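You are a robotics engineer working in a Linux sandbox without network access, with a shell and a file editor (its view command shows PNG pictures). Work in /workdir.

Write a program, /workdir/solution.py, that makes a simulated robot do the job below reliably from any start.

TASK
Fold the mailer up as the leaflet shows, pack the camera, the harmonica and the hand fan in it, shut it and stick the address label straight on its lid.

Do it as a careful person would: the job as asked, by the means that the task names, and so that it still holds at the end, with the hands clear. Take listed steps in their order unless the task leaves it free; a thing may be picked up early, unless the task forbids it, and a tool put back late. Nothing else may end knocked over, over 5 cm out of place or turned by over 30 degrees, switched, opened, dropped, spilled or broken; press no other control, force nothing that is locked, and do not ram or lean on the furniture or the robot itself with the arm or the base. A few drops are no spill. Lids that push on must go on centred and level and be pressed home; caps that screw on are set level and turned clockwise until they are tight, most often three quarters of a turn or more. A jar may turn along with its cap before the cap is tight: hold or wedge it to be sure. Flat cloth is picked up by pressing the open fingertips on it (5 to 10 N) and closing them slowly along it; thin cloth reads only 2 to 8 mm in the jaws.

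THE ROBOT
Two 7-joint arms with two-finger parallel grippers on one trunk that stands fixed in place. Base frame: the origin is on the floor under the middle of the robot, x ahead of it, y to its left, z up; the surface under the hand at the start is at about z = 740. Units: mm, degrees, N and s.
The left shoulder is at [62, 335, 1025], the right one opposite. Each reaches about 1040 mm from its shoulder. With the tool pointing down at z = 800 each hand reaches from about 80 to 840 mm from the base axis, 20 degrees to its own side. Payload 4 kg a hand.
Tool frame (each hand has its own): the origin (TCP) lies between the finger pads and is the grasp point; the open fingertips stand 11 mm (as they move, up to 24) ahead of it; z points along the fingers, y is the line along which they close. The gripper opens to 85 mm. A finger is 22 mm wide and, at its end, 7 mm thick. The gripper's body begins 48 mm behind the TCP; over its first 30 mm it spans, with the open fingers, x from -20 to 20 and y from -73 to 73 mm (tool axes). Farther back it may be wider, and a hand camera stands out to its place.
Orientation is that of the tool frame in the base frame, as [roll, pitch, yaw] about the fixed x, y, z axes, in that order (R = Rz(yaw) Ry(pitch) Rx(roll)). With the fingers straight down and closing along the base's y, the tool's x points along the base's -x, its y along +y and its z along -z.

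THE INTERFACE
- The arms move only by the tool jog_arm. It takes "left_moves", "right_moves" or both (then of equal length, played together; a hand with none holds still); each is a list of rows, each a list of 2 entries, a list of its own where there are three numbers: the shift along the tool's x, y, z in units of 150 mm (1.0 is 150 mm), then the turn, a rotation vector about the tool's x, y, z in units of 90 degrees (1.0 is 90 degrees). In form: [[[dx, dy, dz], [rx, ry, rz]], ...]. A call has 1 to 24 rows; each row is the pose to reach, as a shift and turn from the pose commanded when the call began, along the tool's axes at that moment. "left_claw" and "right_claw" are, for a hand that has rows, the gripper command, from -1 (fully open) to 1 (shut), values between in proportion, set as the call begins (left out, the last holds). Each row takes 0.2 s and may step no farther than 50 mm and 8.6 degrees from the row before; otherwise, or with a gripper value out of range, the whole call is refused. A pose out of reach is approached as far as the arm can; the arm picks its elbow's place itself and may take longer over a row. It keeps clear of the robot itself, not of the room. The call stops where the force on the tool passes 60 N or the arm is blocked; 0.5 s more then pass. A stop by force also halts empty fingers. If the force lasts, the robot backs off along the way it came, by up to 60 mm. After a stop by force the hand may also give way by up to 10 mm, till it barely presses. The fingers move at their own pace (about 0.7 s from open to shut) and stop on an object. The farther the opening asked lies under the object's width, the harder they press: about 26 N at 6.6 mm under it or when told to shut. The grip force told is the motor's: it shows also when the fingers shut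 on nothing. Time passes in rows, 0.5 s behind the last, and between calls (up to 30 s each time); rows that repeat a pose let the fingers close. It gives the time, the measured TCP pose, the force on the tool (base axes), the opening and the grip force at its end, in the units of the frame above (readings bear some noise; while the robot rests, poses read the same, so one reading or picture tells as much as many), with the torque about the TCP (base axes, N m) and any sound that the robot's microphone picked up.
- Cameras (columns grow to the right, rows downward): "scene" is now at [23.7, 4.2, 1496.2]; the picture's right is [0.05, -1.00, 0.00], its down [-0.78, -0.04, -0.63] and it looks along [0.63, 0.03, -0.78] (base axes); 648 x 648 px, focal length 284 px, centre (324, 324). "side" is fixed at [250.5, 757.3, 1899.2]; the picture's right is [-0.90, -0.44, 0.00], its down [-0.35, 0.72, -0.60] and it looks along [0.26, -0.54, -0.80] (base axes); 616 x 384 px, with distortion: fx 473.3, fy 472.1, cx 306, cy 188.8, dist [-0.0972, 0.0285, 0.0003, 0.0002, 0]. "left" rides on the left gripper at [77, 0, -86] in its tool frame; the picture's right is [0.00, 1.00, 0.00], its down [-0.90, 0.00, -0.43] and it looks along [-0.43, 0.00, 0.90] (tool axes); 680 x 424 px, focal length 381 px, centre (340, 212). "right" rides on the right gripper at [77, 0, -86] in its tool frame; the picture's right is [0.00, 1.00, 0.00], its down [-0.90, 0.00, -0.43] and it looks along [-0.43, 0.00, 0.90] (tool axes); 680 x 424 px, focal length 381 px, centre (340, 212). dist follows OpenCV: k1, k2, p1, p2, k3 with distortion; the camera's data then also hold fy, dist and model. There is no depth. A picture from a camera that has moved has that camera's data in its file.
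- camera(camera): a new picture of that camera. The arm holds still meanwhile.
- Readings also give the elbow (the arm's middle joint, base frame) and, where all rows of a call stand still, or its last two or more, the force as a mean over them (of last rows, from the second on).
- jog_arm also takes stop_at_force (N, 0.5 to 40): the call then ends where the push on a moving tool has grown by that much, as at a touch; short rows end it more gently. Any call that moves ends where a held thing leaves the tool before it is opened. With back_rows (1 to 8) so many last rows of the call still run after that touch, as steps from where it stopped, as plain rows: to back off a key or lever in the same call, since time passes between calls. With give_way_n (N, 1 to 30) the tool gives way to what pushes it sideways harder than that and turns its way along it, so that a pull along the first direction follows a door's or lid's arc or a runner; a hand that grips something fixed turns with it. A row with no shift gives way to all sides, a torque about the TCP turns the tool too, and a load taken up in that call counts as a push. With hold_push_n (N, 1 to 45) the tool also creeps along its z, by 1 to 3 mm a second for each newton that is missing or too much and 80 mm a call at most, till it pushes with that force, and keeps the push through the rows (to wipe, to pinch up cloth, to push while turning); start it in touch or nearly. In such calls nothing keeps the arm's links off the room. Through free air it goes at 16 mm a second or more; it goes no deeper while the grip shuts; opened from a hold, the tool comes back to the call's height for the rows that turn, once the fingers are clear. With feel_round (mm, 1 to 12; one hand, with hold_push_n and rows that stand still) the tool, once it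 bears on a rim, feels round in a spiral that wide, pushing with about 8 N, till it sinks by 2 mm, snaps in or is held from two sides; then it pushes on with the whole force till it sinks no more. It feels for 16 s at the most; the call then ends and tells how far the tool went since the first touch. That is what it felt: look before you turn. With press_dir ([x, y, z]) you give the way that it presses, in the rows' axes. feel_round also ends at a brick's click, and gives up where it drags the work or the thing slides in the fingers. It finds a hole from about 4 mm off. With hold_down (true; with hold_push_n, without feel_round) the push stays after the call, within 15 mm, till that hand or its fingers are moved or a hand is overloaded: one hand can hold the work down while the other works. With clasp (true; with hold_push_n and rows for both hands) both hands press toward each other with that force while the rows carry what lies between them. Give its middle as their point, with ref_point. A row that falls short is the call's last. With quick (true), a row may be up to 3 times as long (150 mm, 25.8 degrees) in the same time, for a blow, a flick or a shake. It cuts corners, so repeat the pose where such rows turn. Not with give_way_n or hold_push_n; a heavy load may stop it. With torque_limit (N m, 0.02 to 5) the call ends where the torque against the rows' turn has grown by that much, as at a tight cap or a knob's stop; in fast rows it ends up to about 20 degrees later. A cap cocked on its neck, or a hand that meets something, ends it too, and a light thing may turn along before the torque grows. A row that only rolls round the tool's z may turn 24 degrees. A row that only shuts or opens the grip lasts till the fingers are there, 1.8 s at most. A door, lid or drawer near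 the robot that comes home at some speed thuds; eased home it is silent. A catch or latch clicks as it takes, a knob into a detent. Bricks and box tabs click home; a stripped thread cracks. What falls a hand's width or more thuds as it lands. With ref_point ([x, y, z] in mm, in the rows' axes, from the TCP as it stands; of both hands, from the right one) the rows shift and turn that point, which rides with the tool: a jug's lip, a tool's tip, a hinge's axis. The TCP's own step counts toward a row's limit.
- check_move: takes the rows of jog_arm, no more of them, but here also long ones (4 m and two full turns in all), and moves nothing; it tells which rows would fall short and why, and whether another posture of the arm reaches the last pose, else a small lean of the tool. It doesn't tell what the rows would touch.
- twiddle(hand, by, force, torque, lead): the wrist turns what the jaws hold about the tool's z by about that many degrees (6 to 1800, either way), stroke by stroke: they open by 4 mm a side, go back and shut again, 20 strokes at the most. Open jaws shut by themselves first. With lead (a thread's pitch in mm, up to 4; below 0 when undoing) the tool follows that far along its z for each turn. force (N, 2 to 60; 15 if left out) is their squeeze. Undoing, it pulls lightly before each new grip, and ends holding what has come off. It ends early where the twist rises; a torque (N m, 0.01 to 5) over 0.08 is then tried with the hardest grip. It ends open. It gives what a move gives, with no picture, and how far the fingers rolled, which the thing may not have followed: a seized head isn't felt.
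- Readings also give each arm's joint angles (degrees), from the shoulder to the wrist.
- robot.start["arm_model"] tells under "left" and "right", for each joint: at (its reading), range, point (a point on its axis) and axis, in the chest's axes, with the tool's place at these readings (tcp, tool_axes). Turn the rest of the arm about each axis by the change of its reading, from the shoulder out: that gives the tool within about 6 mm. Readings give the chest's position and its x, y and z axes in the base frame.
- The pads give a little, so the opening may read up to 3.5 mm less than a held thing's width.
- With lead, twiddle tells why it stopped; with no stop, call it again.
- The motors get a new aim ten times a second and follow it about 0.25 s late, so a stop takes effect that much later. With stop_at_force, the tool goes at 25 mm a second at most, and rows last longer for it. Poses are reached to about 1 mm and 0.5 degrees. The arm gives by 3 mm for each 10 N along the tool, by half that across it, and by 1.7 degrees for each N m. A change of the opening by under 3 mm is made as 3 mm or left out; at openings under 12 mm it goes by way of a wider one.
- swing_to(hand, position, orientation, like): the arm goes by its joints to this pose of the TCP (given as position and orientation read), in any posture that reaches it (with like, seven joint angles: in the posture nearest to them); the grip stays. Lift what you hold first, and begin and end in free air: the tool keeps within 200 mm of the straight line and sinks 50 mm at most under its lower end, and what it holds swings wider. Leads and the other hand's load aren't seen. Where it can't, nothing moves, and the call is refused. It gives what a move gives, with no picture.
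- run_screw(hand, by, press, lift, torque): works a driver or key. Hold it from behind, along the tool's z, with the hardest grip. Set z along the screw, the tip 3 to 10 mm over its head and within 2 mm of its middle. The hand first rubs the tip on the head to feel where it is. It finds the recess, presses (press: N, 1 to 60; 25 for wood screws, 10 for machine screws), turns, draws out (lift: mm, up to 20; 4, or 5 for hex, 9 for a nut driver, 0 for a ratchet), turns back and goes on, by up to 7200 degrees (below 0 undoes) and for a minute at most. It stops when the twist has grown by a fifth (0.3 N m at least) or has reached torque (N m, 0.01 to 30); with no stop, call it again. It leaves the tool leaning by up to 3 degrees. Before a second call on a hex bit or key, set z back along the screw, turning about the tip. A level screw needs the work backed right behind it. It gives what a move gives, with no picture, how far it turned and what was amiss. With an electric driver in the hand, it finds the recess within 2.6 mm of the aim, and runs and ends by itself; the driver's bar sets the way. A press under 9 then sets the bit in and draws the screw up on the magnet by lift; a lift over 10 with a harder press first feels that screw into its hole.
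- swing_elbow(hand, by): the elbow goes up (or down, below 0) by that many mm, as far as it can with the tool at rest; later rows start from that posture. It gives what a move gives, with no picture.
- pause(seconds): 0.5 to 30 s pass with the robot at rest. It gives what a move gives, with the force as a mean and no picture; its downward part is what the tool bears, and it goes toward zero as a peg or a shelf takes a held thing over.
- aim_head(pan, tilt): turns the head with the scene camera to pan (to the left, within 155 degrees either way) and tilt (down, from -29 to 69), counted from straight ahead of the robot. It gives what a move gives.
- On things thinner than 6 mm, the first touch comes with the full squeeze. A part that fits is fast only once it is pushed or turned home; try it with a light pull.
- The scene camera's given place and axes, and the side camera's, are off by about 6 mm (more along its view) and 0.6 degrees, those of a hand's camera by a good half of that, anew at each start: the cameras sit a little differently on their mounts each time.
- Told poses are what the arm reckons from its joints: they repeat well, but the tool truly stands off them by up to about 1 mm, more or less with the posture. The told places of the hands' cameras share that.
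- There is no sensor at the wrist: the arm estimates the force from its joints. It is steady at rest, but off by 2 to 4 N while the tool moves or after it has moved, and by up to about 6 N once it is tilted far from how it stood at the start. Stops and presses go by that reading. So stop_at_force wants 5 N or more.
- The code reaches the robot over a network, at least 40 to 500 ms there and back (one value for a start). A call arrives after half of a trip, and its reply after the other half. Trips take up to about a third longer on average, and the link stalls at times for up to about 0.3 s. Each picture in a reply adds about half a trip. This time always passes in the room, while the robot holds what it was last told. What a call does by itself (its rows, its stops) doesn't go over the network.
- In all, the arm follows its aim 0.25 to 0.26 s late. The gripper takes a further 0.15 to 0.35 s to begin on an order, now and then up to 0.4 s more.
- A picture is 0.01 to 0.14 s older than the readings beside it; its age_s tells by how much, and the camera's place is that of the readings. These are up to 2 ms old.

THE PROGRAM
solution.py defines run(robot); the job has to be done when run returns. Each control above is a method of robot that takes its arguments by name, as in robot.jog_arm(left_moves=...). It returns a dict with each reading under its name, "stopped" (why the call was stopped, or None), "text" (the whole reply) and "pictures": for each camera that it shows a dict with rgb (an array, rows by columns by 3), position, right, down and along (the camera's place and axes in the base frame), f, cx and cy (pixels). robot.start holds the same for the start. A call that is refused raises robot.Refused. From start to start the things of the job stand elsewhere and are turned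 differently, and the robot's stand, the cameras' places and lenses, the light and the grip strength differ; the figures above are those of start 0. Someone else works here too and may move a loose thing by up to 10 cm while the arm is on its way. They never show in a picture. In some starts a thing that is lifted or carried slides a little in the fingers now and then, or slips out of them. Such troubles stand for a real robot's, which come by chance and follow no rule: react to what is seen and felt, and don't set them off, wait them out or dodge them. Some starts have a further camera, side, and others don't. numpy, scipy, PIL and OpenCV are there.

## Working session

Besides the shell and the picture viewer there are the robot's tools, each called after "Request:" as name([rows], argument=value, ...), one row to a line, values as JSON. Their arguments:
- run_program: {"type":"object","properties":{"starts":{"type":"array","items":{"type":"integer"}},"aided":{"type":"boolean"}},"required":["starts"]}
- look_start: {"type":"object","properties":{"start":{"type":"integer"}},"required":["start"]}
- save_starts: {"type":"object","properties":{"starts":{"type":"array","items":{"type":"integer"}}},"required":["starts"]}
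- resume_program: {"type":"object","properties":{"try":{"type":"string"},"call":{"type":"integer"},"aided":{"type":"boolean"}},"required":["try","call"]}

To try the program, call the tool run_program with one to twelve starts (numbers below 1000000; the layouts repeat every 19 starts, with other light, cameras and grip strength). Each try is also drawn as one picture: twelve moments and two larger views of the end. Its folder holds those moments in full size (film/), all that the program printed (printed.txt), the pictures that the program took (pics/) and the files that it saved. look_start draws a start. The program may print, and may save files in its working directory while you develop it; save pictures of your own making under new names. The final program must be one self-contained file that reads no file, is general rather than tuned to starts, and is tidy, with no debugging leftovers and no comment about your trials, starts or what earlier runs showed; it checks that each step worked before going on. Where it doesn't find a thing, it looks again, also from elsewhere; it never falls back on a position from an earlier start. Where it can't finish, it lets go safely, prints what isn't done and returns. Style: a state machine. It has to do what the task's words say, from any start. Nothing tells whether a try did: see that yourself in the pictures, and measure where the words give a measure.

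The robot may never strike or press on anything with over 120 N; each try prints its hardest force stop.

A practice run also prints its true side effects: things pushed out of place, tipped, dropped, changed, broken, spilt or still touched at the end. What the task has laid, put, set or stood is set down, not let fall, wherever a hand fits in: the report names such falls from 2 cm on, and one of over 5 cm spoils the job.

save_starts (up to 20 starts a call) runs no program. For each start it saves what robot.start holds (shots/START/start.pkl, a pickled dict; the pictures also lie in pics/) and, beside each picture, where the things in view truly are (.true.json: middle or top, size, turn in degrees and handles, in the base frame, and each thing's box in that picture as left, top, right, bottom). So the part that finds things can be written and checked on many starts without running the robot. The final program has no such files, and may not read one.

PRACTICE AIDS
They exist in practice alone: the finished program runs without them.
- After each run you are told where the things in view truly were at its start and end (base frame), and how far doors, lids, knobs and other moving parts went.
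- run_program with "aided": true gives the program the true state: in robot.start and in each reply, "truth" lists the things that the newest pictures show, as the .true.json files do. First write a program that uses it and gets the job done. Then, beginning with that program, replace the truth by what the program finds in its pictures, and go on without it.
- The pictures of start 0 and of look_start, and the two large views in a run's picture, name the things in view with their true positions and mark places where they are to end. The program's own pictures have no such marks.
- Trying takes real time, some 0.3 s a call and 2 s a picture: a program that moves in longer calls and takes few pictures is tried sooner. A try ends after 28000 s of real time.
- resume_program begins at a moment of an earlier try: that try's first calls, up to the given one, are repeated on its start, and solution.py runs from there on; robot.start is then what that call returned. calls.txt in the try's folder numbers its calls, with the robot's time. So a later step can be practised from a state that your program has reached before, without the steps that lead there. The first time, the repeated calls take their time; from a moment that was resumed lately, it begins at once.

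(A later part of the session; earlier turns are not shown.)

```bash
cd /workdir && cat src/b_arms.py && cat src/d_poses.py
```

```text
# ---------------------------------------------------------------------------------------------------- moving

EASY_JOINTS = [-60.0, 40.0, -85.0, 88.0, 30.0, 85.0, 135.0]


def aside(side, lean=0):
    """Where a hand is clear of the table and of the head's view; the more it leans, the farther ahead."""
    return ROOM.mirrored(side).pose((440 + 5.5 * lean, 470, 300 + lean), 25, lean, 180)


class Arms:
    """Moves the two hands, named by their side, through poses (position, axes) in the base frame."""

    def __init__(self, robot):
        self.robot = robot
        self.reading = robot.start
        self.aim = {side: self.pose(side) for side in HAND}
        self.clicks = 0

    def read(self, side, what):
        return np.array(self.reading[f"{HAND[side]}_{what}"], float)

    def pose(self, side):
        axes = Rotation.from_euler("xyz", self.read(side, "orientation"), degrees=True).as_matrix()
        return self.read(side, "position"), axes

    def force(self, side):
        return self.read(side, "contact_force")

    def opening(self, side):
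        return float(self.read(side, "grip_width"))

    def call(self, control, **arguments):
        try:
            reply = getattr(self.robot, control)(**arguments)
        except self.robot.Refused as refusal:
            self.aim = {side: self.pose(side) for side in HAND}
            raise Trouble(f"{control} was refused: {refusal}") from refusal
        self.reading = {**self.reading, **reply}
        self.clicks += " ".join(re.findall(r"heard:.*", reply["text"])).count("click")
        return reply

    def steps(self, side, way, step, swing):
        poses = []
        start, axes = self.aim[side]
        for goal, goal_axes in way:
            spin = spin_between(axes, goal_axes)
            count = max(1, math.ceil(max(np.linalg.norm(goal - start) / step, np.linalg.norm(spin) / swing) - 1e-6))
            poses += [(start + (goal - start) * i / count, axes @ turn(spin * i / count)) for i in range(1, count + 1)]
            start, axes = goal, goal_axes
        return poses

    def rows(self, side, poses):
        start, axes = self.aim[side]
        return [[((p - start) @ axes / 150).tolist(), (spin_between(axes, r) / 90).tolist()] for p, r in poses]

    def move(self, ways, grips=None, step=45.0, swing=8.4, carrying=False, **options):
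        """Plays each hand's poses, together, and tells whether a touch that was asked for ended them early."""
        grips = dict(grips or {})
        ways = {side: ways.get(side) or [self.aim[side]] for side in {*ways, *grips}}
        setbacks = 0
        while ways:
            if setbacks > 3:
                raise OutOfReach("a hand could not reach its pose")
            paths = {side: self.steps(side, way, step, swing) for side, way in ways.items()}
            length = min(24, max(map(len, paths.values())))
            order = {HAND[side] + "_moves": self.rows(side, (path + path[-1:] * length)[:length])
                     for side, path in paths.items()}
            order.update({HAND[side] + "_claw": max(-1.0, 1 - width / 42.5) for side, width in grips.items()})
            grips = {}
            stopped = self.call("jog_arm", **order, **options)["stopped"]
            if stopped:
                ways = {side: [aim] for side, aim in self.aim.items()}
                self.aim = {side: self.pose(side) for side in HAND}
                if "left the tool" in stopped and not carrying:
                    row = int(re.search(r"row (\d+)", stopped + " row 1").group(1))
                    ways.update({side: path[row - 1:] or path[-1:] for side, path in paths.items()})
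                    setbacks += 1
                    continue
                if "stop_at_force" in options and "left the tool" not in stopped:
                    return True
                raise Trouble(stopped)
            self.aim.update({side: path[:length][-1] for side, path in paths.items()})
            short = [side for side in paths if self.fell_short(side)]
            self.aim.update({side: self.pose(side) for side in short})
            setbacks += bool(short)
            ways = {side: path[length:] or path[-1:] for side, path in paths.items() if path[length:] or side in short}
        return False

    def fell_short(self, side):
        (position, axes), (aim, aim_axes) = self.pose(side), self.aim[side]
        load = np.linalg.norm(self.force(side))
        twist = np.linalg.norm(spin_between(axes, aim_axes))
        return np.linalg.norm(position - aim) > 5 + 0.8 * load or twist > 3 + 0.15 * load

    def go(self, side, *poses, grip=None, **options):
        return self.move({side: list(poses)}, {} if grip is None else {side: grip}, **options)

    def grip(self, side, width):
        self.go(side, grip=width)
        return self.opening(side)

    def back_off(self, side, distance, **options):
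        self.go(side, backed(self.aim[side], distance), **options)

    def shift(self, side, vector, **options):
        self.go(side, (self.aim[side][0] + vector, self.aim[side][1]), **options)

    def lift(self, side, height, **options):
        self.shift(side, height * UP, **options)

    def route(self, side, goal, height):
        """Up to a height over the table, across while turning, and down to the goal."""
        start, axes = self.aim[side]
        a, b = (np.array([p[0], p[1], max(p[2], TABLE + height)]) for p in (start, goal[0]))
        (yaw_a, tilt_a), (yaw_b, tilt_b) = split_attitude(axes, side), split_attitude(goal[1], side)
        spin = math.hypot(yaw_b - yaw_a, np.linalg.norm(tilt_b - tilt_a))
        count = max(1, math.ceil(max(np.linalg.norm(b - a) / 44, spin / 8)))
        way = [(a + (b - a) * k, turn(tilt_a + (tilt_b - tilt_a) * k) @ attitude(yaw_a + (yaw_b - yaw_a) * k))
               for k in np.linspace(0, 1, count + 1)]
        return way + [goal]

    def travel(self, goals, height, grips=None, **options):
        self.move({side: self.route(side, goal, height) for side, goal in goals.items()}, grips, **options)

    def unwind(self, side):
        """Takes a hand aside and swings its arm, where it can, into the posture that leaves the wrist the most room."""
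        with suppress(OutOfReach):
            self.travel({side: aside(side)}, 300)
        for position, axes in (aside(side, lean) for lean in (0, 30, 55)):
            angles = Rotation.from_matrix(axes).as_euler("xyz", degrees=True).tolist()
            with suppress(Trouble):
                self.call("swing_to", hand=HAND[side], position=position.tolist(), orientation=angles, like=EASY_JOINTS)
                break
        self.aim[side] = self.pose(side)
        self.travel({side: aside(side)}, 300)

    def wound_up(self, side):
        """Whether an arm whose hand points down and ahead has its shoulder or wrist turned the long way round."""
        return min(self.read(side, "joint angles")[[1, 5, 6]]) < 0

    def wait(self, seconds):
        self.call("pause", seconds=seconds)


# ---------------------------------------------------------------------------------------------------- poses
# Each takes the mailer's frame, mirrored for the right hand.

def pinch_front(box, v, angle, depth=27, lean=0):
    """Fingers on both faces of the front wall, which stands at an angle."""
    return box.swung(box.pose((-64, v, 69 - depth), 90, lean, 90), (-64, v, CARD / 2), (0, angle - 90, 0))


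def under_front(box, angle, radius, lean, opening=38, up=0, height=0):
    """The open hand's near finger against the front wall's underside, so far up from its tip."""
    point = outside("front", -64 - radius, 35, front=angle)[0]
    return box.pose(point + height * UP, 90, lean, 180, (0, opening / 2, tip_reach(opening) - up))


def behind_lid(box, angle, v=99):
    """Fingertips under the lid's wing, with the back wall at an angle."""
    radius, lean, toward = (np.interp(angle, [17, 40, 60, 90, 112, 140], row) for row in (
        [130, 130, 126, 120, 120, 120], [74, 76, 72, 60, 52, 40], [90, 82, 72, 65, 60, 60]))
    return box.touch(outside("back", 64 + radius, v, back=angle), 90, lean, toward)


def behind_front(box, angle, radius=57):
    spot = outside("front", -64 - radius, 35, front=angle)
    return box.touch(spot, 270, np.interp(angle, [70, 150], [20, 15]), 180)


def behind_front_ear(box, angle):
    spot = outside("front_ear", -102, 144, front=90, front_ear=angle)
    return box.touch(spot, 0, np.interp(angle, [-50, 60], [0, 15]), 90)


def behind_back_ear(box, wall, angle, gap=0):
    """Fingertips behind the ear of the back wall, which stands at an angle and gives way a little."""
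    spot = outside("back_ear", 100, 144, back=wall - np.interp(angle, [0, 40], [0, 6]), back_ear=angle)
    return box.touch(spot, 0, 55, np.interp(angle, [60, 150], [88, 112]), gap)


def behind_side(box, angle, yaw=90):
    """Fingertips behind the three panels of a side wall, which stand in line at an angle."""
    spot = outside("inner", -20 * angle / 90, 225, outer=angle)
    lean, toward = np.interp(angle, [35, 55, 90], [56, 58, 30]), np.interp(angle, [40, 90], [90, 105])
    poses = [box.touch(spot, yaw, lean, toward - swerve) for swerve in range(21)]
    return next((pose for pose in poses if arm_span(box.side, pose) > 260), poses[-1])


def pinch_lid(box, depth=26, **angles):
    """Fingers on both faces of the lid's upper corner."""
    way = np.array([cos(55), sin(55), 0])
    tip = np.array([254, 90, CARD / 2]) - depth * way
    tip, wrist, camera = folded("lid", [tip, tip + way, tip + [way[1], -way[0], 0]], angles)
    return box.pinch(tip, wrist - tip, camera - tip)


def pinch_flap(box, lid, flap=0, depth=28):
    """Fingers on both faces of the tuck flap, with the back wall upright."""
    way = np.array([cos(25), sin(25), 0])
    tip = np.array([320 - depth, 35, CARD / 2])
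    angles = {"back": 90, "lid": lid, "flap": flap}
    tip, wrist, camera = folded("flap", [tip, tip + way, tip + [way[1], -way[0], 0]], angles)
    return box.pinch(tip, wrist - tip, camera - tip)


def pinch_tab(frame, point, slope, slant):
    """Fingers on both faces of the label's near edge, which slopes up toward the robot.

    At a slant of 90 they lie along that edge, from the left; at 180 they come straight at it."""
    to_tab, to_left = np.array([-cos(slope), 0, sin(slope)]), np.array([0.0, 1.0, 0.0])
    return frame.pinch(point, sin(slant) * to_left - cos(slant) * to_tab, sin(slant) * to_tab + cos(slant) * to_left)


def wrist_of(pose):
    return backed(pose, WRIST_TO_TCP)[0]


def shoulder_of(side):
    return np.array([62.0, 335.0 * side, 1025.0])


def arm_span(side, pose):
    return np.linalg.norm(wrist_of(pose) - shoulder_of(side))


def over(side, point, yaw, ref, reach=700):
    """The tool's point ref at a point on the table, with the fingers leaning as little as the arm's reach asks for."""
    toward = azimuth(shoulder_of(side) - ROOM.place(point))

    def awkward(lean):
        pose = ROOM.pose(point, yaw, lean, toward, ref)
        span, from_raised_elbow = arm_span(side, pose), arm_span(side, raised(pose, -UPPER_ARM))
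        return max(0, span - reach) + max(0, 265 - span) + max(0, 385 - from_raised_elbow) + 0.1 * abs(lean)
    return ROOM.pose(point, yaw, min(range(-24, 45), key=awkward), toward, ref)


def watching(side, point, yaw, distance):
    """That hand's camera looking straight at a point."""
    return over(side, point, yaw, LENS + distance * SIGHT)


def wide_of(item):
    """The opening with which the fingers come down round an item."""
    return min(85, item["width"] + 38)


def gripping_yaw(item):
    return wrap(item["yaw"] + 85, 180) - 85


def gripping(item, yaw):
    """The right hand's pose with its fingertips at both sides of an item, just off what it lies on."""
    pose = over(RIGHT, (item["x"], item["y"], 50), yaw, (0, 0, tip_reach(item["width"])), 717)
    return raised(pose, item["floor"] + 3 - 50 + np.abs(pose[1][2, :2]) @ [11, item["width"] / 2])


def peeling_angles(feeder):
    """The slant of the fingers on the label, and the steepest slope to lift it at, that suit the left arm."""
    def cramped(angles):
        slant, steepest = angles
        poses = [pinch_tab(feeder, (-37, 24, FEEDER_TOP), 0, slant),
                 pinch_tab(feeder, (2, 24, FEEDER_TOP + 115), steepest, slant)]
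        spans = [arm_span(LEFT, pose) for pose in poses]
        bend = math.degrees(math.acos((wrist_of(poses[0]) - shoulder_of(LEFT)) @ poses[0][1][:, 2] / spans[0]))
        hooked = bend + 0.11 * spans[0] - 195
        return max(0, max(spans) - 700) + max(0, 300 - min(spans)) + max(0, hooked) + 0.1 * (slant - steepest)
    return min(((slant, steepest) for slant in range(100, 150, 4) for steepest in range(60, 91, 5)), key=cramped)


# ---------------------------------------------------------------------------------------------------- planning

# Where the left hand goes lower than the feeder's top while the box is folded, in the mailer's frame.
LOW_HAND = [(-122, 135), (-49, 272), (-13, 300), (0, 307), (132, 298), (147, 205), (119, 130)]
# Where the right hand goes lower than an item's top.
LOWEST_HAND = [(150, -165), (150, -235), (226, -235), (226, -165)]


def along_outline(corners, spacing=20):
    corners = np.array(corners, float)[:, :2]
    ends = zip(corners, np.roll(corners, -1, axis=0))
    return np.pad(np.vstack([np.linspace(a, b, 2 + int(math.dist(a, b) / spacing)) for a, b in ends]), ((0, 0), (0, 1)))


def along_rectangle(length, width, spacing=20):
    return along_outline(cuboid(length, width, 0, 0)[[0, 2, 6, 4]], spacing)


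def room_map(free):
    """How far each cell of the map lies inside the free area; negative outside of it."""
    within, without = (cv2.distanceTransform(np.uint8(mask), cv2.DIST_L2, 5) for mask in (free, ~free))
    return CELL * np.clip(within - without, -250, 250)


def least_room(room, points):
    return np.nan_to_num(sample(room, map_cells(points)[None])).min()


def room_by(thing, length, width, points, shift=0):
    """How far points keep from a thing's footprint, whose middle may lie ahead of the thing's place."""
    gaps = np.abs(Frame.of(thing).local(points)[:, :2] - [shift, 0]) - [length / 2, width / 2]
    return np.min(np.linalg.norm(np.maximum(gaps, 0), axis=1) + np.minimum(gaps.max(axis=1), 0))


def room_by_feeder(label, points):
    return room_by(label, 140, 120, points, shift=27)


def sheet_points():
    """Points round the panels that stay on the table while the mailer is slid by its front wall."""
    half = np.vstack([along_outline(OUTLINES[panel]) for panel in ("flap", "wing", "back_ear", "outer", "inner")])
    return np.vstack([half, half * [1, -1, 1]])


def sliding_way(mailer, spot):
    shares = np.linspace(1, 0.1, 7)
    return [{name: mailer[name] + share * (spot[name] - mailer[name]) for name in spot} for share in shares]


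def in_the_way(items, mailer, spot):
    """The names of the items that the mailer would meet on its way to a spot, or the hand that lifts its lid there."""
    sheet = sheet_points()
    swept = np.vstack([Frame.of(place).place(sheet) for place in sliding_way(mailer, spot)])
    swept = np.vstack([swept, Frame.of(spot).place(along_outline(LOWEST_HAND))])
    return [name for name, item in items.items() if room_by(item, item["length"], item["width"], swept) < 6]


def sliding_hand(mailer):
    return RIGHT if mailer["yaw"] > 30 else LEFT


def choose_spot(bare, mailer, label, items):
    """The place to fold the mailer on: room for the sheet and its way there, and both wrists within reach."""
    table_room, sheet, low_hand = room_map(bare), sheet_points(), along_outline(LOW_HAND)
    left, right, sliding = ROOM, ROOM.mirrored(RIGHT), ROOM.mirrored(sliding_hand(mailer))
    poses = [(LEFT, pinch_front(left, 35, 68)), (RIGHT, behind_front(right, 50, 62)),
             (RIGHT, backed(behind_lid(right, 17), 85)), (RIGHT, behind_lid(right, 48, 200)),
             (RIGHT, behind_lid(right, 142)), (RIGHT, pinch_lid(right, -25, back=60)),
             (RIGHT, pinch_lid(right, back=90, lid=-41))]
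    poses += [(sliding.side, pinch_front(sliding, 35, angle)) for angle in (68, 132)]
    poses += [(box.side, behind_back_ear(box, 65, angle)) for box in (left, right) for angle in (0, 150)]
    poses += [(box.side, behind_front_ear(box, angle)) for box in (left, right) for angle in (-60, 0)]
    wrists, shoulders = ROOM.local([wrist_of(pose) for _, pose in poses]), [shoulder_of(side) for side, _ in poses]

    def room(place):
        return least_room(table_room, Frame.of(place).place(sheet))

    def cost(spot):
        spans = np.linalg.norm(Frame.of(spot).place(wrists) - shoulders, axis=1)
        total = 2 * max(0, spans.max() - 710) + 2 * max(0, 265 - spans.min()) + 3 * max(0, 14 - room(spot))
        total += 0.3 * max(0, 16 - room_by_feeder(label, Frame.of(spot).place(low_hand))) ** 2
        return total + 0.06 * math.hypot(spot["x"] - 455, spot["y"]) + 0.4 * abs(spot["yaw"])

    def way_cost(spot):
        squeeze = min(6, room(mailer)) - min(map(room, sliding_way(mailer, spot)))
        return 3 * max(0, squeeze) + 7 * len(in_the_way(items, mailer, spot))

    spots = [{"x": float(x), "y": float(y), "yaw": float(yaw)}
             for x in range(390, 521, 6) for y in range(-170, 71, 10) for yaw in range(-30, 16, 5)]
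    return min(sorted(spots, key=cost)[:400], key=lambda spot: cost(spot) + way_cost(spot))


def free_place(bare, mailer, spot, items, name):
    """The nearest place for an item that is clear of the other items and of the mailer's way."""
    parts = [part for place in [mailer, *sliding_way(mailer, spot)] for part in mailer_shape({**mailer, **place})]
    parts += [*item_shapes(items, but=name), Frame.of(spot).place(along_outline(LOWEST_HAND))]
    room = room_map(bare & (cover(MAP_SIZE, [map_cells(part) for part in parts]) == 0))
    points = map_points(0)[..., :2]
    costs = np.linalg.norm(points - [items[name]["x"], items[name]["y"]], axis=2)
    costs += 20 * np.maximum(0, items[name]["length"] / 2 + 35 - room) + 20 * np.maximum(0, points[..., 0] - 700)
    return points[np.unravel_index(costs.argmin(), MAP_SIZE)]


def way_out(bare, mailer, item):
    """The shortest shift over bare table after which the hand fits round an item; None if it does now."""
    standing = [map_cells(part) for part in mailer_shape(mailer) if part[:, 2].max() > TABLE + 40]
    room, frame = np.minimum(room_map(bare), room_map(cover(MAP_SIZE, standing) == 0) - 40), Frame.of(item)
    body = frame.place(along_rectangle(item["length"], item["width"], 6))
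    fingers = frame.place(along_rectangle(26, wide_of(item) + 16, 6))

    def cost(shift):
        squeeze = min(6, least_room(room, body)) - min(least_room(room, body + shift * k / 4) for k in range(1, 5))
        return np.linalg.norm(shift) + 10 * max(0, 16 - least_room(room, fingers + shift)) + 20 * max(0, squeeze)

    if least_room(room, fingers) > 3:
        return None
    shifts = (frame.way((u, v, 0)) for u in range(-70, 71, 10) for v in range(-50, 51, 10))
    return min(filter(np.any, shifts), key=cost)


def closing_spot(spot, label):
    """The place to pack and shut the box on: straight ahead of the robot, as far as the feeder allows."""
    outline = along_rectangle(180, 216)
    spots = [{"x": max(462.0, spot["x"] - 15), "y": float(y), "yaw": 0.0} for y in range(10, -61, -10)]
    return next((spot for spot in spots if room_by_feeder(label, Frame.of(spot).place(outline)) > 25), spots[-1])
```

View /workdir/v/a.png

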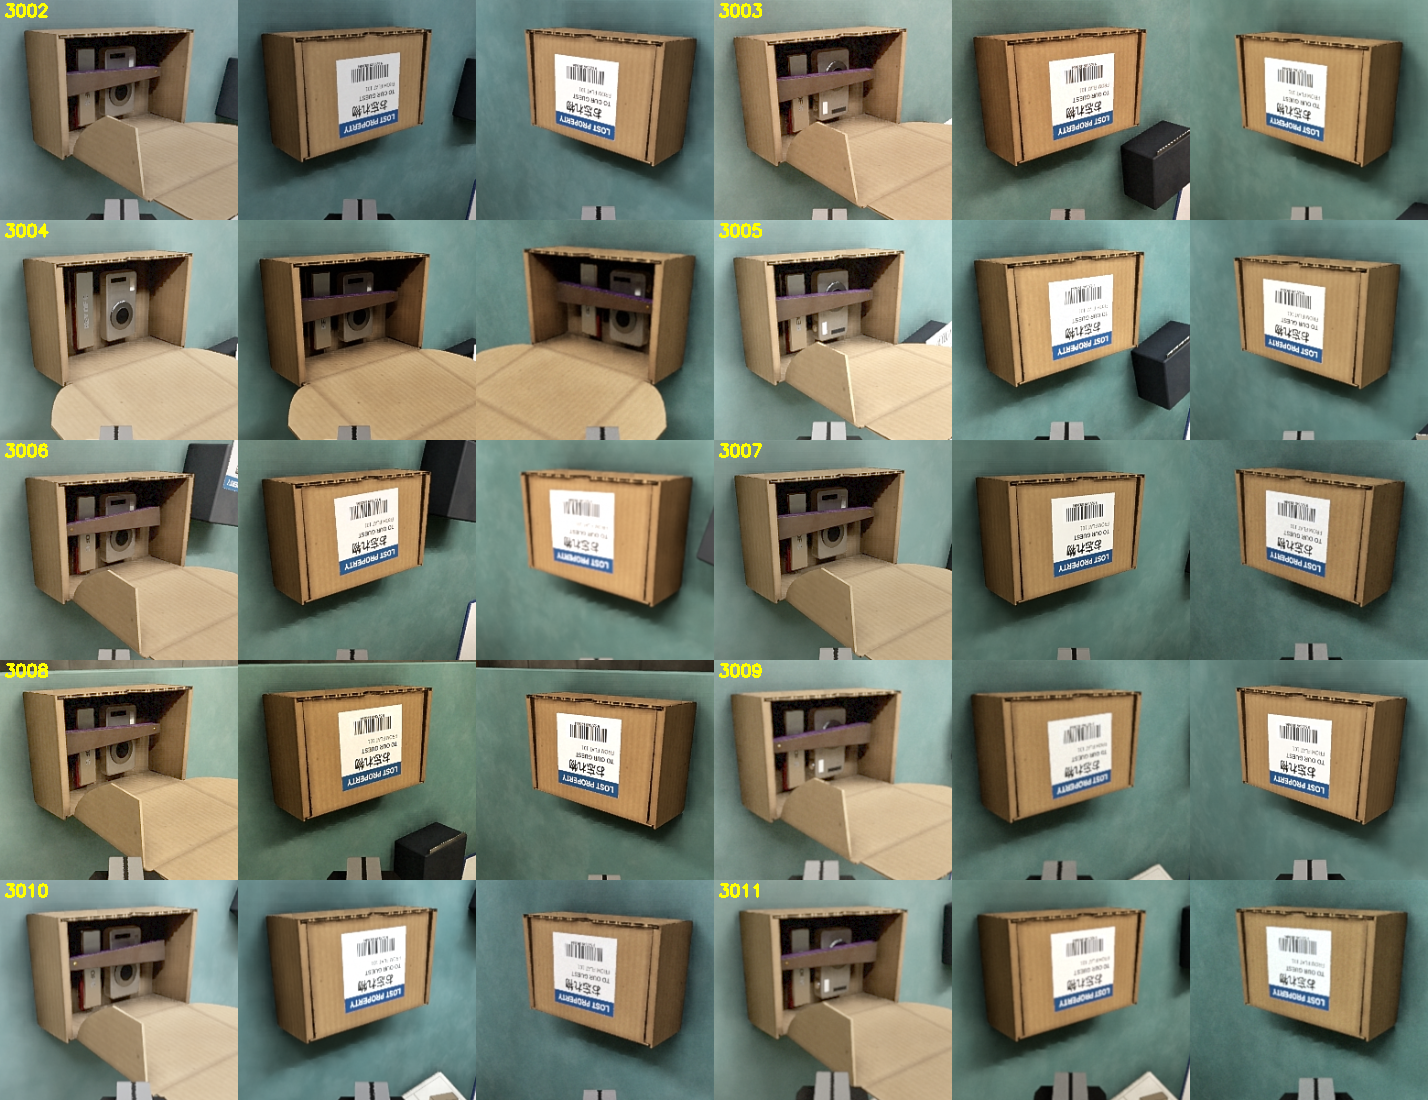

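```bash
cd /workdir && head -c 28000 src/e_job.py
```

```text
# ---------------------------------------------------------------------------------------------------- the job

# Where each item goes in the box: u, v, the yaw of its length, and the items that it lies on.
PACKING = {"camera": (4, 25, 0, ()), "harmonica": (4, -35, 0, ()), "hand fan": (-8, 0, 90, ("camera", "harmonica"))}
# The v at which the fingers fit round an item that has fallen into the box.
REGRIP = {"camera": 10, "harmonica": -46, "hand fan": 0}


def require(condition, complaint):
    if not condition:
        raise Trouble(complaint)


class Job:
    """What is known of the things, and the action of each state."""

    def __init__(self, robot):
        self.arms = Arms(robot)
        self.eyes = Eyes(self.arms)
        self.mailer = self.label = self.spot = self.bare = self.grasp = self.hold = None
        self.items = {}
        self.locked = {}
        self.rolled, self.brought = set(), set()
        self.holding = {}

    # ---- looking and holding

    def box(self, side=LEFT):
        return Frame.of(self.mailer, side)

    def park(self, *sides, height=150):
        """Takes hands to their places beside the mailer, from where their cameras see it."""
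        arms, x, y = self.arms, self.mailer["x"], self.mailer["y"]
        goals = {side: Frame(x, y, 0, side).pose((-25, 215, 300), 0, 40, 90) for side in sides}
        away = {side: goal for side, goal in goals.items() if np.linalg.norm(goal[0] - arms.aim[side][0]) > 30}
        try:
            arms.travel(away, height, dict.fromkeys(away, 0))
            tangled = list(filter(arms.wound_up, away))
        except OutOfReach:
            tangled = list(away)
        for side in tangled:
            arms.unwind(side)
            arms.travel({side: goals[side]}, 300)

    def look(self, expected=None, hands=None):
        """Brings the mailer's place up to date, and the angles of creases that were worked since the last look."""
        expected = expected or {}
        hands = [side for side in HAND if side not in self.holding] if hands is None else hands
        self.park(*hands)
        views = [self.eyes.view(camera) for camera in ("scene", *(HAND[side] for side in hands))]
        self.mailer, _ = self.eyes.follow(views, {**self.mailer, **expected}, list(expected))
        self.mailer.update(self.locked)

    def pinch(self, side, what):
        width = self.arms.grip(side, 0)
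        self.holding[side] = what
        require(1.5 < width < 5.5, f"the {what} is not in the fingers")

    def let_go(self, side, opening=45, distance=70):
        if self.holding.pop(side, None):
            self.arms.grip(side, opening)
            self.arms.back_off(side, distance)

    def hold_front(self, side, lean=15):
        """Pinches the front wall upright with that hand, which keeps the mailer from sliding."""
        if self.holding.get(side) == "front wall":
            return
        if self.holding.get(-side) == "front wall":
            self.let_go(-side)
            self.look()
        box, v, angle = self.box(side), 55 - (lean - 15) * 0.3, self.mailer["front"]
        self.arms.travel({side: pinch_front(box, v, angle, -10, lean)}, 110, {side: 40})
        self.arms.go(side, pinch_front(box, v, angle, 27, lean), step=15)
        self.pinch(side, "front wall")
        self.arms.go(side, pinch_front(box, v, 90, 27, lean), step=12, swing=5)
        self.mailer["front"] = 90.0

    def press(self, side, u, v, yaw, lean, toward, depth=8, drag=(0, 0, 0)):
        """Holds the flat mailer down with the fingertips, and takes the sideways strain out of the arm."""
        arms, box = self.arms, self.box(side)
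        above, near, down = (box.pose((u, v, z), yaw, lean, toward) for z in (40, 12, -depth))
        arms.travel({side: above}, 100, {side: 0})
        arms.go(side, near, down, step=6)
        strain = (arms.force(side) - box.way(drag)) * [1, 1, 0]
        arms.go(side, (down[0] + 0.5 * strain, down[1]), step=4)
        self.holding[side] = "base"

    def release(self, side):
        self.holding.pop(side)
        self.arms.lift(side, 25, step=12)
        self.arms.back_off(side, 50)

    def slide(self, side, spot):
        """Slides the mailer by the pinched front wall."""
        held = self.arms.aim[side]
        there = carried(held, self.mailer, spot)
        self.arms.go(side, raised(held, 3), raised(there, 3), there, step=12, swing=3)
        self.mailer.update(spot)

    # ---- getting ready

    def search(self, find, sides, last=None, name=None):
        """Looks over the table with the hands' cameras, first where a thing was last seen, till it is found."""
        for side in sides:
            places = [(x, side * y) for y in (330, 120, 520) for x in (540, 750, 400)]
            for x, y in ([(last["x"], last["y"])] if last else []) + places:
                self.arms.travel({side: watching(side, (x, y, 0), 20 * side, 440)}, 300, {side: 85})
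                thing = find(self.table_view(side, name))
                if thing:
                    return thing
            self.arms.travel({side: aside(side)}, 300)
        return None

    def top_view(self, side):
        """A view from that hand, with the floor beyond the table's edge hidden, and the pixels of the mailer in it."""
        view = self.eyes.view(HAND[side])
        mailer = self.eyes.silhouette(view, mailer_shape(self.mailer) if self.mailer else [])
        view.hide(view.over_table(0.2) + mailer == 0)
        return view, mailer

    def table_view(self, side, name):
        """A view from that hand in which the mailer and the other items are not taken for that item."""
        eyes, (view, mailer) = self.eyes, self.top_view(side)
        view.hide(mailer)
        unmoved = {other: item for other, item in self.items.items() if eyes.likeness(view, item) > 0.4}
        view.hide(eyes.silhouette(view, item_shapes(unmoved, but=name)))
        return view

    def survey(self):
        """Finds the mailer, calibrates the cameras on it, and finds the label and the items."""
        arms, eyes = self.arms, self.eyes
        for side in (RIGHT, LEFT):
            if arms.wound_up(side):
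                arms.unwind(side)
            arms.travel({side: aside(side)}, 300)
        views = [eyes.view("scene")]
        mailer = eyes.find_blank(views[0]) or self.search(eyes.find_blank, HAND)
        require(mailer, "the mailer was not found")
        x, y, _ = Frame.of(mailer).place((60, 0, 0))
        for point, yaw, toward in (((60, 200, 320), 170, 130), ((-60, 200, 320), 10, 90)):
            goals = {side: Frame(min(x, 560), y, 0, side).pose(point, yaw, 35, toward) for side in HAND}
            arms.travel(goals, 300, dict.fromkeys(HAND, 0))
            views += [eyes.view(HAND[side]) for side in HAND]
        self.mailer, found = eyes.calibrate(views, mailer)
        require(found > 0.4, "the views of the mailer do not agree")
        self.label = eyes.find_label(views[0]) or self.search(eyes.find_label, [LEFT])
        require(self.label, "the label was not found")
        self.search(self.spy_items, [RIGHT])
        self.bare = eyes.bare_table(views[0], item_shapes(self.items) + mailer_shape(self.mailer))

    def spy_items(self, view):
        """Notes the items that a view shows, and tells whether all are known."""
        found = {name: self.eyes.find_item(view, name) for name in ITEMS if name not in self.items}
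        self.items.update({name: item for name, item in found.items() if item})
        return len(self.items) == len(ITEMS)

    def make_room(self):
        """Picks the spot to fold the mailer on, and sets aside the items that are in its way."""
        self.spot = choose_spot(self.bare, self.mailer, self.label, self.items)
        for name in in_the_way(self.items, self.mailer, self.spot):
            self.pick(name)
            self.set_aside(name, self.spot, 35)

    # ---- folding the box

    def raise_front(self):
        """Scoops up the front wall, slides the mailer to its spot by it, and creases it."""
        arms, side = self.arms, sliding_hand(self.mailer)
        if self.mailer["front"] > 55:
            self.hold_front(side, lean=0)
        else:
            self.gather_front(side)
        self.park(-side)
        self.slide(side, self.spot)
        self.look({"front": 90.0})
        require(apart(self.mailer, self.spot) < 25, "the mailer did not follow the hand")
        box, held = self.box(side), arms.aim[side]
        angles = [*range(97, 133, 7), *range(124, 67, -8)]
        arms.go(side, *(box.swung(held, (-64, 0, CARD / 2), (0, angle - 90, 0)) for angle in angles))
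        self.mailer["front"] = 68.0

    def gather_front(self, side):
        """Gets a finger under the front wall and leads it up into the jaws, while the other hand holds the base."""
        arms = self.arms
        for _ in range(3):
            box, toward = self.box(side), 90 - max(0, -side * self.mailer["yaw"])
            arms.travel({-side: box.mirrored(-side).pose((35, -20, 40), toward + 90, 42, toward),
                         side: under_front(box, 0, 73, 6.5, height=45)}, 120, {side: 38, -side: 0})
            seen = self.mailer["front"] < 10 and self.eyes.find_blank(self.eyes.view("scene"))
            if not seen or apart(seen, self.mailer) < 6:
                break
            self.mailer = seen
            self.look()
        self.press(-side, 35, -20, toward + 90, 42, toward, depth=9, drag=(4, 0, 0))
        angle = self.mailer["front"]
        if angle < 10:
            arms.go(side, *(under_front(box, 0, 73, 6.5, height=height) for height in (6, -4)), step=6)
            arms.go(side, under_front(box, 0, 60, 6.5, height=-4), *(under_front(box, a, 60, 6.5) for a in (0, 6)),
                    step=3)
            scoop = ((14, 59, 7), (22, 58, 9), (30, 58, 11), (38, 58, 12), (46, 59, 12))
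            arms.go(side, *(under_front(box, *key) for key in scoop), step=5)
            arms.go(side, under_front(box, 34, 70, 12), under_front(box, 26, 80, 12), step=15)
            angle = 17
        arms.grip(side, 60)
        lead = [(angle - 2, 76, 12)] + [(a, np.interp(a, [25, 55], [61, 65]), np.interp(a, [30, 55], [12, 3]))
                                        for a in np.linspace(angle - 2, 55, 5)]
        arms.go(side, *(under_front(box, *key, 60, 15) for key in lead), pinch_front(box, 35, 90), step=6)
        self.pinch(side, "front wall")
        self.mailer["front"] = 90.0
        self.release(-side)
        arms.back_off(-side, 100)

    def raise_back(self):
        """Tips the mailer to get a finger under the lid, and bends the back wall up by the lid."""
        arms = self.arms
        angle = max(17, self.mailer["back"] - 8)
        if angle == 17:
            self.hold_front(LEFT, lean=0)
            box, held = self.box(), arms.aim[LEFT]
            tipped = [box.swung(held, (0, 247, 0), (-roll, 0, 0)) for roll in (5, 10, 14)]
            arms.go(LEFT, *tipped, step=15)
            arms.travel({RIGHT: backed(behind_lid(self.box(RIGHT), angle), 85)}, 120, {RIGHT: 0})
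            arms.go(RIGHT, behind_lid(self.box(RIGHT), angle), step=20)
            arms.go(LEFT, *tipped[1::-1], held, step=12)
            self.let_go(LEFT, 40)
            self.press(LEFT, -10, 20, 0, 22, 140)
            self.look({"back": 17.0}, hands=[])
            box = self.box(RIGHT)
            arms.go(RIGHT, *(behind_lid(box, a) for a in [*range(24, 105, 8), *range(98, 25, -8)]))
            self.release(LEFT)
            angle = 26
        else:
            self.let_go(LEFT)
            arms.travel({RIGHT: behind_lid(self.box(RIGHT), angle, 200)}, 120, {RIGHT: 0})
            arms.go(RIGHT, behind_lid(self.box(RIGHT), angle), step=20)
        self.press(LEFT, -5, 182, 25, 35, 90)
        self.look({"back": angle + 15}, hands=[])
        box = self.box(RIGHT)
        arms.go(RIGHT, *(behind_lid(box, a) for a in [*np.arange(angle + 6, 105, 8), *np.linspace(110, 142, 6)]))
        arms.wait(2.5)
        arms.go(RIGHT, *(behind_lid(box, a) for a in range(134, 49, -6)), behind_lid(box, 48, 200))
        self.release(LEFT)
        self.look({"back": 65.0, "front": 68.0})
        require(self.mailer["back"] > 55, "the back wall does not stay up")

    def set_front(self):
        """Bends the front wall far over, so that it springs back to upright."""
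        arms = self.arms
        side = RIGHT if arm_span(RIGHT, behind_front(self.box(RIGHT), 50, 62)) > 252 else LEFT
        self.press(-side, 28, 0, 0, 40, 95)
        self.look(hands=[])
        box = self.box(side)
        start = min(50, self.mailer["front"] - 15)
        arms.travel({side: box.pose((-90, 190, 130), 180, 10, 120)}, 130, {side: 0})
        arms.travel({side: behind_front(box, start, 62)}, 130)
        arms.go(side, *(behind_front(box, angle) for angle in [*np.arange(start + 12, 143, 8), *range(145, 175, 3)]))
        arms.wait(2)
        arms.go(side, *(behind_front(box, angle) for angle in range(166, 75, -6)), behind_front(box, 76, 110))
        self.release(-side)
        arms.travel({side: box.pose((-40, 260, 150), 120, 30, 90)}, 150)
        self.look({"front": 90.0, ("front_ear", LEFT): -40.0, ("front_ear", RIGHT): -40.0})
        require(self.mailer["front"] > 78, "the front wall does not stay up")

    def fold_ears(self, side):
        """Folds that side's two ears far over, so that they spring back to square."""
        arms = self.arms
        self.hold_front(-side)
        box, wall = self.box(side), self.mailer["back"]
        if self.mailer["back_ear", side] < 60:
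            arms.travel({side: backed(behind_back_ear(box, wall, 0, 18), 45)}, 150, {side: 0})
            arms.go(side, behind_back_ear(box, wall, 0, 18), step=20)
            arms.go(side, *(behind_back_ear(box, wall, angle) for angle in [*range(0, 151, 10), *range(138, 50, -12)]),
                    behind_back_ear(box, wall, 54, 25))
        if self.mailer["front_ear", side] < 60:
            arms.travel({side: behind_front_ear(box, -60)}, 100, {side: 0})
            arms.go(side, *(behind_front_ear(box, angle) for angle in range(-50, 171, 11)))
            arms.wait(2)
            arms.go(side, *(behind_front_ear(box, angle) for angle in range(160, 60, -10)))
            arms.lift(side, 70)
        self.look({("back_ear", side): 80.0, ("front_ear", side): 90.0})
        require(min(self.mailer["back_ear", side], self.mailer["front_ear", side]) > 60, "an ear does not stay in")

    def raise_side(self, side):
        """Tips the mailer to get a finger under that side's wall, and bends it up."""
        arms = self.arms
        if side in self.rolled or self.mailer["outer", side] > 28:
            return
        self.hold_front(-side)
        box, held = self.box(side), arms.aim[-side]
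        pivot = 247 if self.mailer["outer", -side] < 15 else 104
        roll = math.degrees(math.asin(118 / (pivot + 247)))
        end = (pivot + 247) * cos(roll) - pivot
        tipped = [box.swung(held, (0, -pivot, 0), (roll * share, 0, 0)) for share in (0.25, 0.5, 0.75, 1)]
        arms.travel({side: box.pose((0, end + 50, 140), 90, 55, 90)}, 150, {side: 0})
        arms.go(-side, *tipped, step=15, swing=4)
        arms.go(side, box.pose((0, end + 22, 76), 90, 55, 90), box.pose((0, end - 22, 60), 90, 55, 90), step=20)
        arms.move({-side: [*tipped[2::-1], held], side: [behind_side(box, 35)]}, step=8, swing=3)
        arms.go(side, *(behind_side(box, angle) for angle in range(40, 91, 5)))
        arms.wait(1)
        arms.go(side, *(behind_side(box, angle) for angle in range(82, 33, -8)))
        arms.back_off(side, 60)
        self.look({("outer", side): 44.0})
        require(self.mailer["outer", side] > 36, "a side wall does not stay up")

    def hold_lid(self, side):
        """Pinches the lid and pulls the back wall upright by it, pressing the mailer on the table."""
        arms = self.arms
        self.hold_front(-side)
        box, wall = self.box(side), self.mailer["back"]
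        resting = {"back": wall, "lid": self.mailer["lid"]}

        def held(angle, sink=0):
            return raised(pinch_lid(box, back=angle, lid=min(0, 82 - angle)), -sink)

        arms.travel({side: pinch_lid(box, -25, **resting)}, 200, {side: 60})
        arms.go(side, pinch_lid(box, **resting), step=15)
        self.pinch(side, "lid")
        arms.go(side, *(held(angle) for angle in np.linspace(wall, 96, 7)))
        for sink in range(4, 13, 2):
            arms.go(side, held(96, sink))
            if arms.force(side)[2] > 18:
                break
        self.mailer.update(back=87.0, lid=-5.0)
        self.let_go(-side)

    def lock_side(self, side):
        """Rolls that side's inner wall in till its tabs click home; the first while the back wall is held upright."""
        arms = self.arms
        if ("inner", side) in self.locked:
            return
        if ("inner", -side) not in self.locked:
            self.hold_lid(-side)
        else:
            self.hold_front(-side, lean=38)
            if self.holding.get(side) == "lid":
                angles = (-20, -27, -34, -41, -34, -26, -20)
                arms.go(side, *(pinch_lid(self.box(side), back=90, lid=angle) for angle in angles))
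                self.let_go(side, 60)
        self.look({"lid": -12.0, "back": 90.0})
        self.roll_in(side)
        wall = {(panel, side): 90.0 for panel in ("outer", "top", "inner")}
        self.look(wall)
        require(min(self.mailer[crease] for crease in wall) > 70, "an inner wall is not locked")
        self.locked.update({**wall, ("front_ear", side): 90.0, ("back_ear", side): 90.0})
        self.mailer.update(self.locked)

    def roll_in(self, side):
        arms, box = self.arms, self.box(side)

        def behind(bend):
            v = 179.2 + np.interp(bend, [0, 90], [49, 46])
            spot = outside("inner", -20, v, outer=91, top=bend / 2, inner=bend / 2)
            lean, toward = np.interp(bend, [20, 60], [17, 8]), np.interp(bend, [20, 60], [115, 180])
            return box.pose(spot[0], 0, lean, toward, (0, -35.3, tip_reach(56)))

        def astride(opening, rock, depth):
            lean, toward = math.hypot(8, rock), 180 + math.degrees(math.atan2(rock, 8))
            return box.pose((-20, 105, 70), 0, lean, toward, (0, opening / 2, tip_reach(opening) - depth))

        def spanning(bend, outer):
            """The pose and the opening with one finger on the inner wall's face and the other outside, at that v."""
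            radius = np.interp(bend, [0, 90], [42, 33])
            v, z = 96.3 - radius * cos(bend) - 1.5 * sin(bend), 72.1 - radius * sin(bend) + 1.5 * cos(bend)
            return box.pose((-20, v, z), 0, 8, 180, (0, (v - outer) / 2, tip_reach(outer - v))), outer - v

        if side in self.rolled:
            pose, opening = spanning(14, 112)
            way = [box.swung(box.swung(pose, (-20, 0, 60), (0, tilt / 3, 0)), (0, 103.2, 0), (-tilt, 0, 0))
                   for tilt in range(56, -1, -7)]
            arms.travel({side: backed(way[0], 60)}, 150, {side: opening})
            arms.go(side, *way, step=10)
        else:
            start = behind_side(box, np.clip(self.mailer["outer", side] - 9, 10, 33))
            arms.travel({side: backed(start, 50)}, 150, {side: 0})
            arms.go(side, start, step=25)
            arms.go(side, *(behind_side(box, angle) for angle in range(40, 91, 5)),
                    *(behind_side(box, 90, yaw) for yaw in range(82, -1, -8)))
            arms.grip(side, 56)
            arms.go(side, *(behind(bend) for bend in range(30, 91, 10)), step=8)
            self.rolled.add(side)
        self.mailer.update({("outer", side): 50.0, ("top", side): 50.0, ("inner", side): 30.0})
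        for pose, opening in map(spanning, (14, 28, 40, 52), (112, 107, 105.5, 105.5)):
            arms.go(side, pose, grip=opening, step=4)
            require(arms.force(side)[2] < 22, "an inner wall jams")
        arms.go(side, astride(39, 5, 40), grip=39, step=4, swing=3)
        arms.go(side, astride(28, 5, 38), grip=28, step=1)
        clicks = arms.clicks
        for opening, pull in ((18, 6), (14, 2), (14, 2)):
            if self.holding[-side] == "lid":
                arms.shift(-side, box.way((-pull, 0, 0)), step=3)
            arms.go(side, astride(opening, 5, 35), grip=opening, step=1)
            arms.go(side, astride(opening, 24, 26), step=1.5, swing=2)
            arms.go(side, astride(opening, opening - 11, 40), step=1, swing=1.3)
            if arms.clicks >= clicks + 2:
                break
        arms.grip(side, 40)
        arms.back_off(side, 70)

    def seat_walls(self):
        """Squares the box to the robot and presses the tops of both side walls home."""
        arms = self.arms
        self.hold_front(LEFT)
        self.slide(LEFT, closing_spot(self.spot, self.label))
        self.let_go(LEFT)
        self.look()
        for side in HAND:
            above, near, down = (self.box(side).pose((0, 99, z), 0, 0, 90) for z in (120, 76, 61))
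            arms.travel({side: above}, 120, {side: 0})
            arms.go(side, near, step=20)
            arms.go(side, down, step=4)
            require(arms.force(side)[2] > 10, "a side wall was not pressed home")
            arms.go(side, above)
            self.park(side)
        self.locked.update(front=90.0, back=90.0)
        self.look({"lid": -15.0})

    # ---- packing

    def pick(self, name):
        """Grips an item on the table with the right hand, following it if it is moved, and making room round it."""
        arms, eyes, drags, doubts = self.arms, self.eyes, 0, 0
        item = self.items.get(name)
        for _ in range(9):
            for find in (partial(eyes.find_item, name=name, least=least) for least in (0.76, 0.6)):
                item = item or self.search(find, [RIGHT], self.items.get(name), name)
            require(item, f"the {name} was not found")
            arms.travel({RIGHT: watching(RIGHT, (item["x"], item["y"], 0), gripping_yaw(item), 260)}, 110, {RIGHT: 85})
            view = self.table_view(RIGHT, name)
            self.items[name], item = item, eyes.find_item(view, name, item)
            if not item or apart(item, self.items[name], 180) > 15:
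                continue
            self.items[name], self.grasp = item, gripping(item, gripping_yaw(item))
            shift = way_out(eyes.bare_table(view, item_shape(item)), self.mailer, item)
            arms.go(RIGHT, raised(self.grasp, 65), raised(self.grasp, 40), grip=wide_of(item))
            if doubts < 2 and not eyes.stays(self.table_view(RIGHT, name), item):
                doubts += 1
                continue
            if shift is None or drags == 2:
                break
            self.drag(item, shift)
            item, drags = shifted(item, shift), drags + 1
        else:
            raise Trouble(f"the {name} does not stay where it was seen")
        self.take(name)

    def look_down(self, v):
        """A view straight down on the box, or on the table beside it, from so far to the left."""
        above = self.box(RIGHT).pose((-10, -v, 0), 90, 25, 90, LENS + 280 * SIGHT)
        self.arms.travel({RIGHT: above}, 140, {RIGHT: 85})
        return self.top_view(RIGHT)

    def see_fallen(self, name, v):
        """Looks for an item that lies flat about so far to the left: in the box, or on the table to its right."""
        box = self.box(RIGHT)
        length, width, middle, floor = (124, 190, 0, self.floor_for(name)) if abs(v) < 95 else (200, 210, 215, 0)
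        area, yaw = box.place(cuboid(length, width, 0, 0) + [0, middle, 0]), box.yaw + PACKING[name][2]
        return self.eyes.find_fallen(self.look_down(v)[0], name, area, floor, yaw, item_shapes(self.items, name))

    def drag(self, item, shift):
        """Presses the right fingertips on an item's top and drags it along, a little farther as the arm gives."""
        arms, x, y, yaw = self.arms, item["x"], item["y"], wrap(item["yaw"] + 225, 180) - 135
        below = ROOM.pose((x, y, 5), yaw, 8, azimuth(shift))
        if not 340 < arm_span(RIGHT, below) < 650:
            below = over(RIGHT, (x, y, 24), yaw, (0, 0, TIP[2] - 22), 650)
        arms.travel({RIGHT: raised(below, 85)}, 110, {RIGHT: 0})
        require(arms.go(RIGHT, below, step=5, stop_at_force=6), "the fingers met nothing to drag")
        with suppress(OutOfReach):
            arms.shift(RIGHT, shift * (1 + 4 / np.linalg.norm(shift)), step=6, hold_push_n=8)
        arms.lift(RIGHT, 30, step=10)

    def pick_inside(self, name):
        """Grips an item that fell into the box, once the fingers fit round it, and tells whether there was one."""
        box, (u, _, yaw, _), v = self.box(), PACKING[name], REGRIP[name]
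        place = Frame(*box.place((u, v, 0))[:2], box.yaw + yaw)
        for _ in range(5):
            item = self.see_fallen(name, v)
            if not item:
                self.park(RIGHT, height=300)
                return False
            along, across, _ = place.local(Frame.of(item).origin)
            if abs(across) < 5 and abs(along) < 25:
                upright = raised(gripping(item, wrap(item["yaw"] + yaw, 180) - yaw), abs(v) / 20)
                self.items[name], self.grasp = item, box.swung(upright, (u, v, item["floor"] + 8), (v / 6, 0, 0))
                self.arms.travel({RIGHT: backed(self.grasp, 30)}, 110, {RIGHT: item["width"] + 14})
                self.take(name)
                return True
            shift = place.way((np.clip(along, -10, 10) - along, -across, 0))
            self.drag(shifted(item, shift / 15), shift)
        raise Trouble(f"the {name} does not come to its place in the box")

    def pick_leaning(self, name):
        """Grips an item that rests on the right wall, square to its slant, and tells whether there was one."""
        self.park(RIGHT)
        views = [self.top_view(RIGHT), self.look_down(-110)]
        item = self.eyes.find_leaning(views, name, self.mailer, self.floor_for(name))
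        if item:
            level = gripping(item, item["yaw"] - 180)
            self.items[name] = item
            self.grasp = Frame.of(item).swung(level, item["floor"] * UP, (0, item["slant"], 0))
            self.arms.travel({RIGHT: backed(self.grasp, 45)}, 140, {RIGHT: item["width"] + 24})
            self.take(name)
            self.grasp = level
        return bool(item)

    def clear_wall(self, name):
        """Tells whether an item lies to the right of the box, and drags it clear of that and of the table's edge."""
        box, item = self.box(), self.see_fallen(name, -190)
        if item:
            u, v, _ = box.local(item_shape(item)[0]).T
            shift = box.way((max(0, -55 - u.min()), min(0, -175 - v.max()), 0))
            if np.linalg.norm(shift) > 10:
                self.drag(item, shift)
            self.items[name] = shifted(item, shift)
        return bool(item)

    def take(self, name):
        arms, item = self.arms, self.items[name]
        require(not arms.go(RIGHT, self.grasp, step=10, stop_at_force=14), f"the fingers came down on the {name}")
        width = arms.grip(RIGHT, 0)
        item.update(min(ITEMS[name], key=lambda size: abs(size["width"] - width)), taper=item["taper"])
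        self.holding[RIGHT] = name
        require(self.has(name), f"the {name} is not in the fingers")

    def has(self, name):
        """Whether the fingers stand as far apart as that item is wide, or the label thick."""
        if name == "label":
            return 0.15 < self.arms.opening(LEFT) < 1.5
        return abs(self.arms.opening(RIGHT) - self.items[name]["width"]) < 6

    def set_down(self, name, pose, margin):
        """Lowers an item till it bears, at about that pose, and opens the fingers by a margin."""
        arms = self.arms
        arms.go(RIGHT, raised(pose, 14), step=20, carrying=True)
        arms.go(RIGHT, raised(pose, -6), step=4, carrying=True, stop_at_force=7)
        require(self.has(name), f"the {name} slipped from the fingers")
        require(arms.pose(RIGHT)[0][2] < pose[0][2] + 8, f"the {name
```

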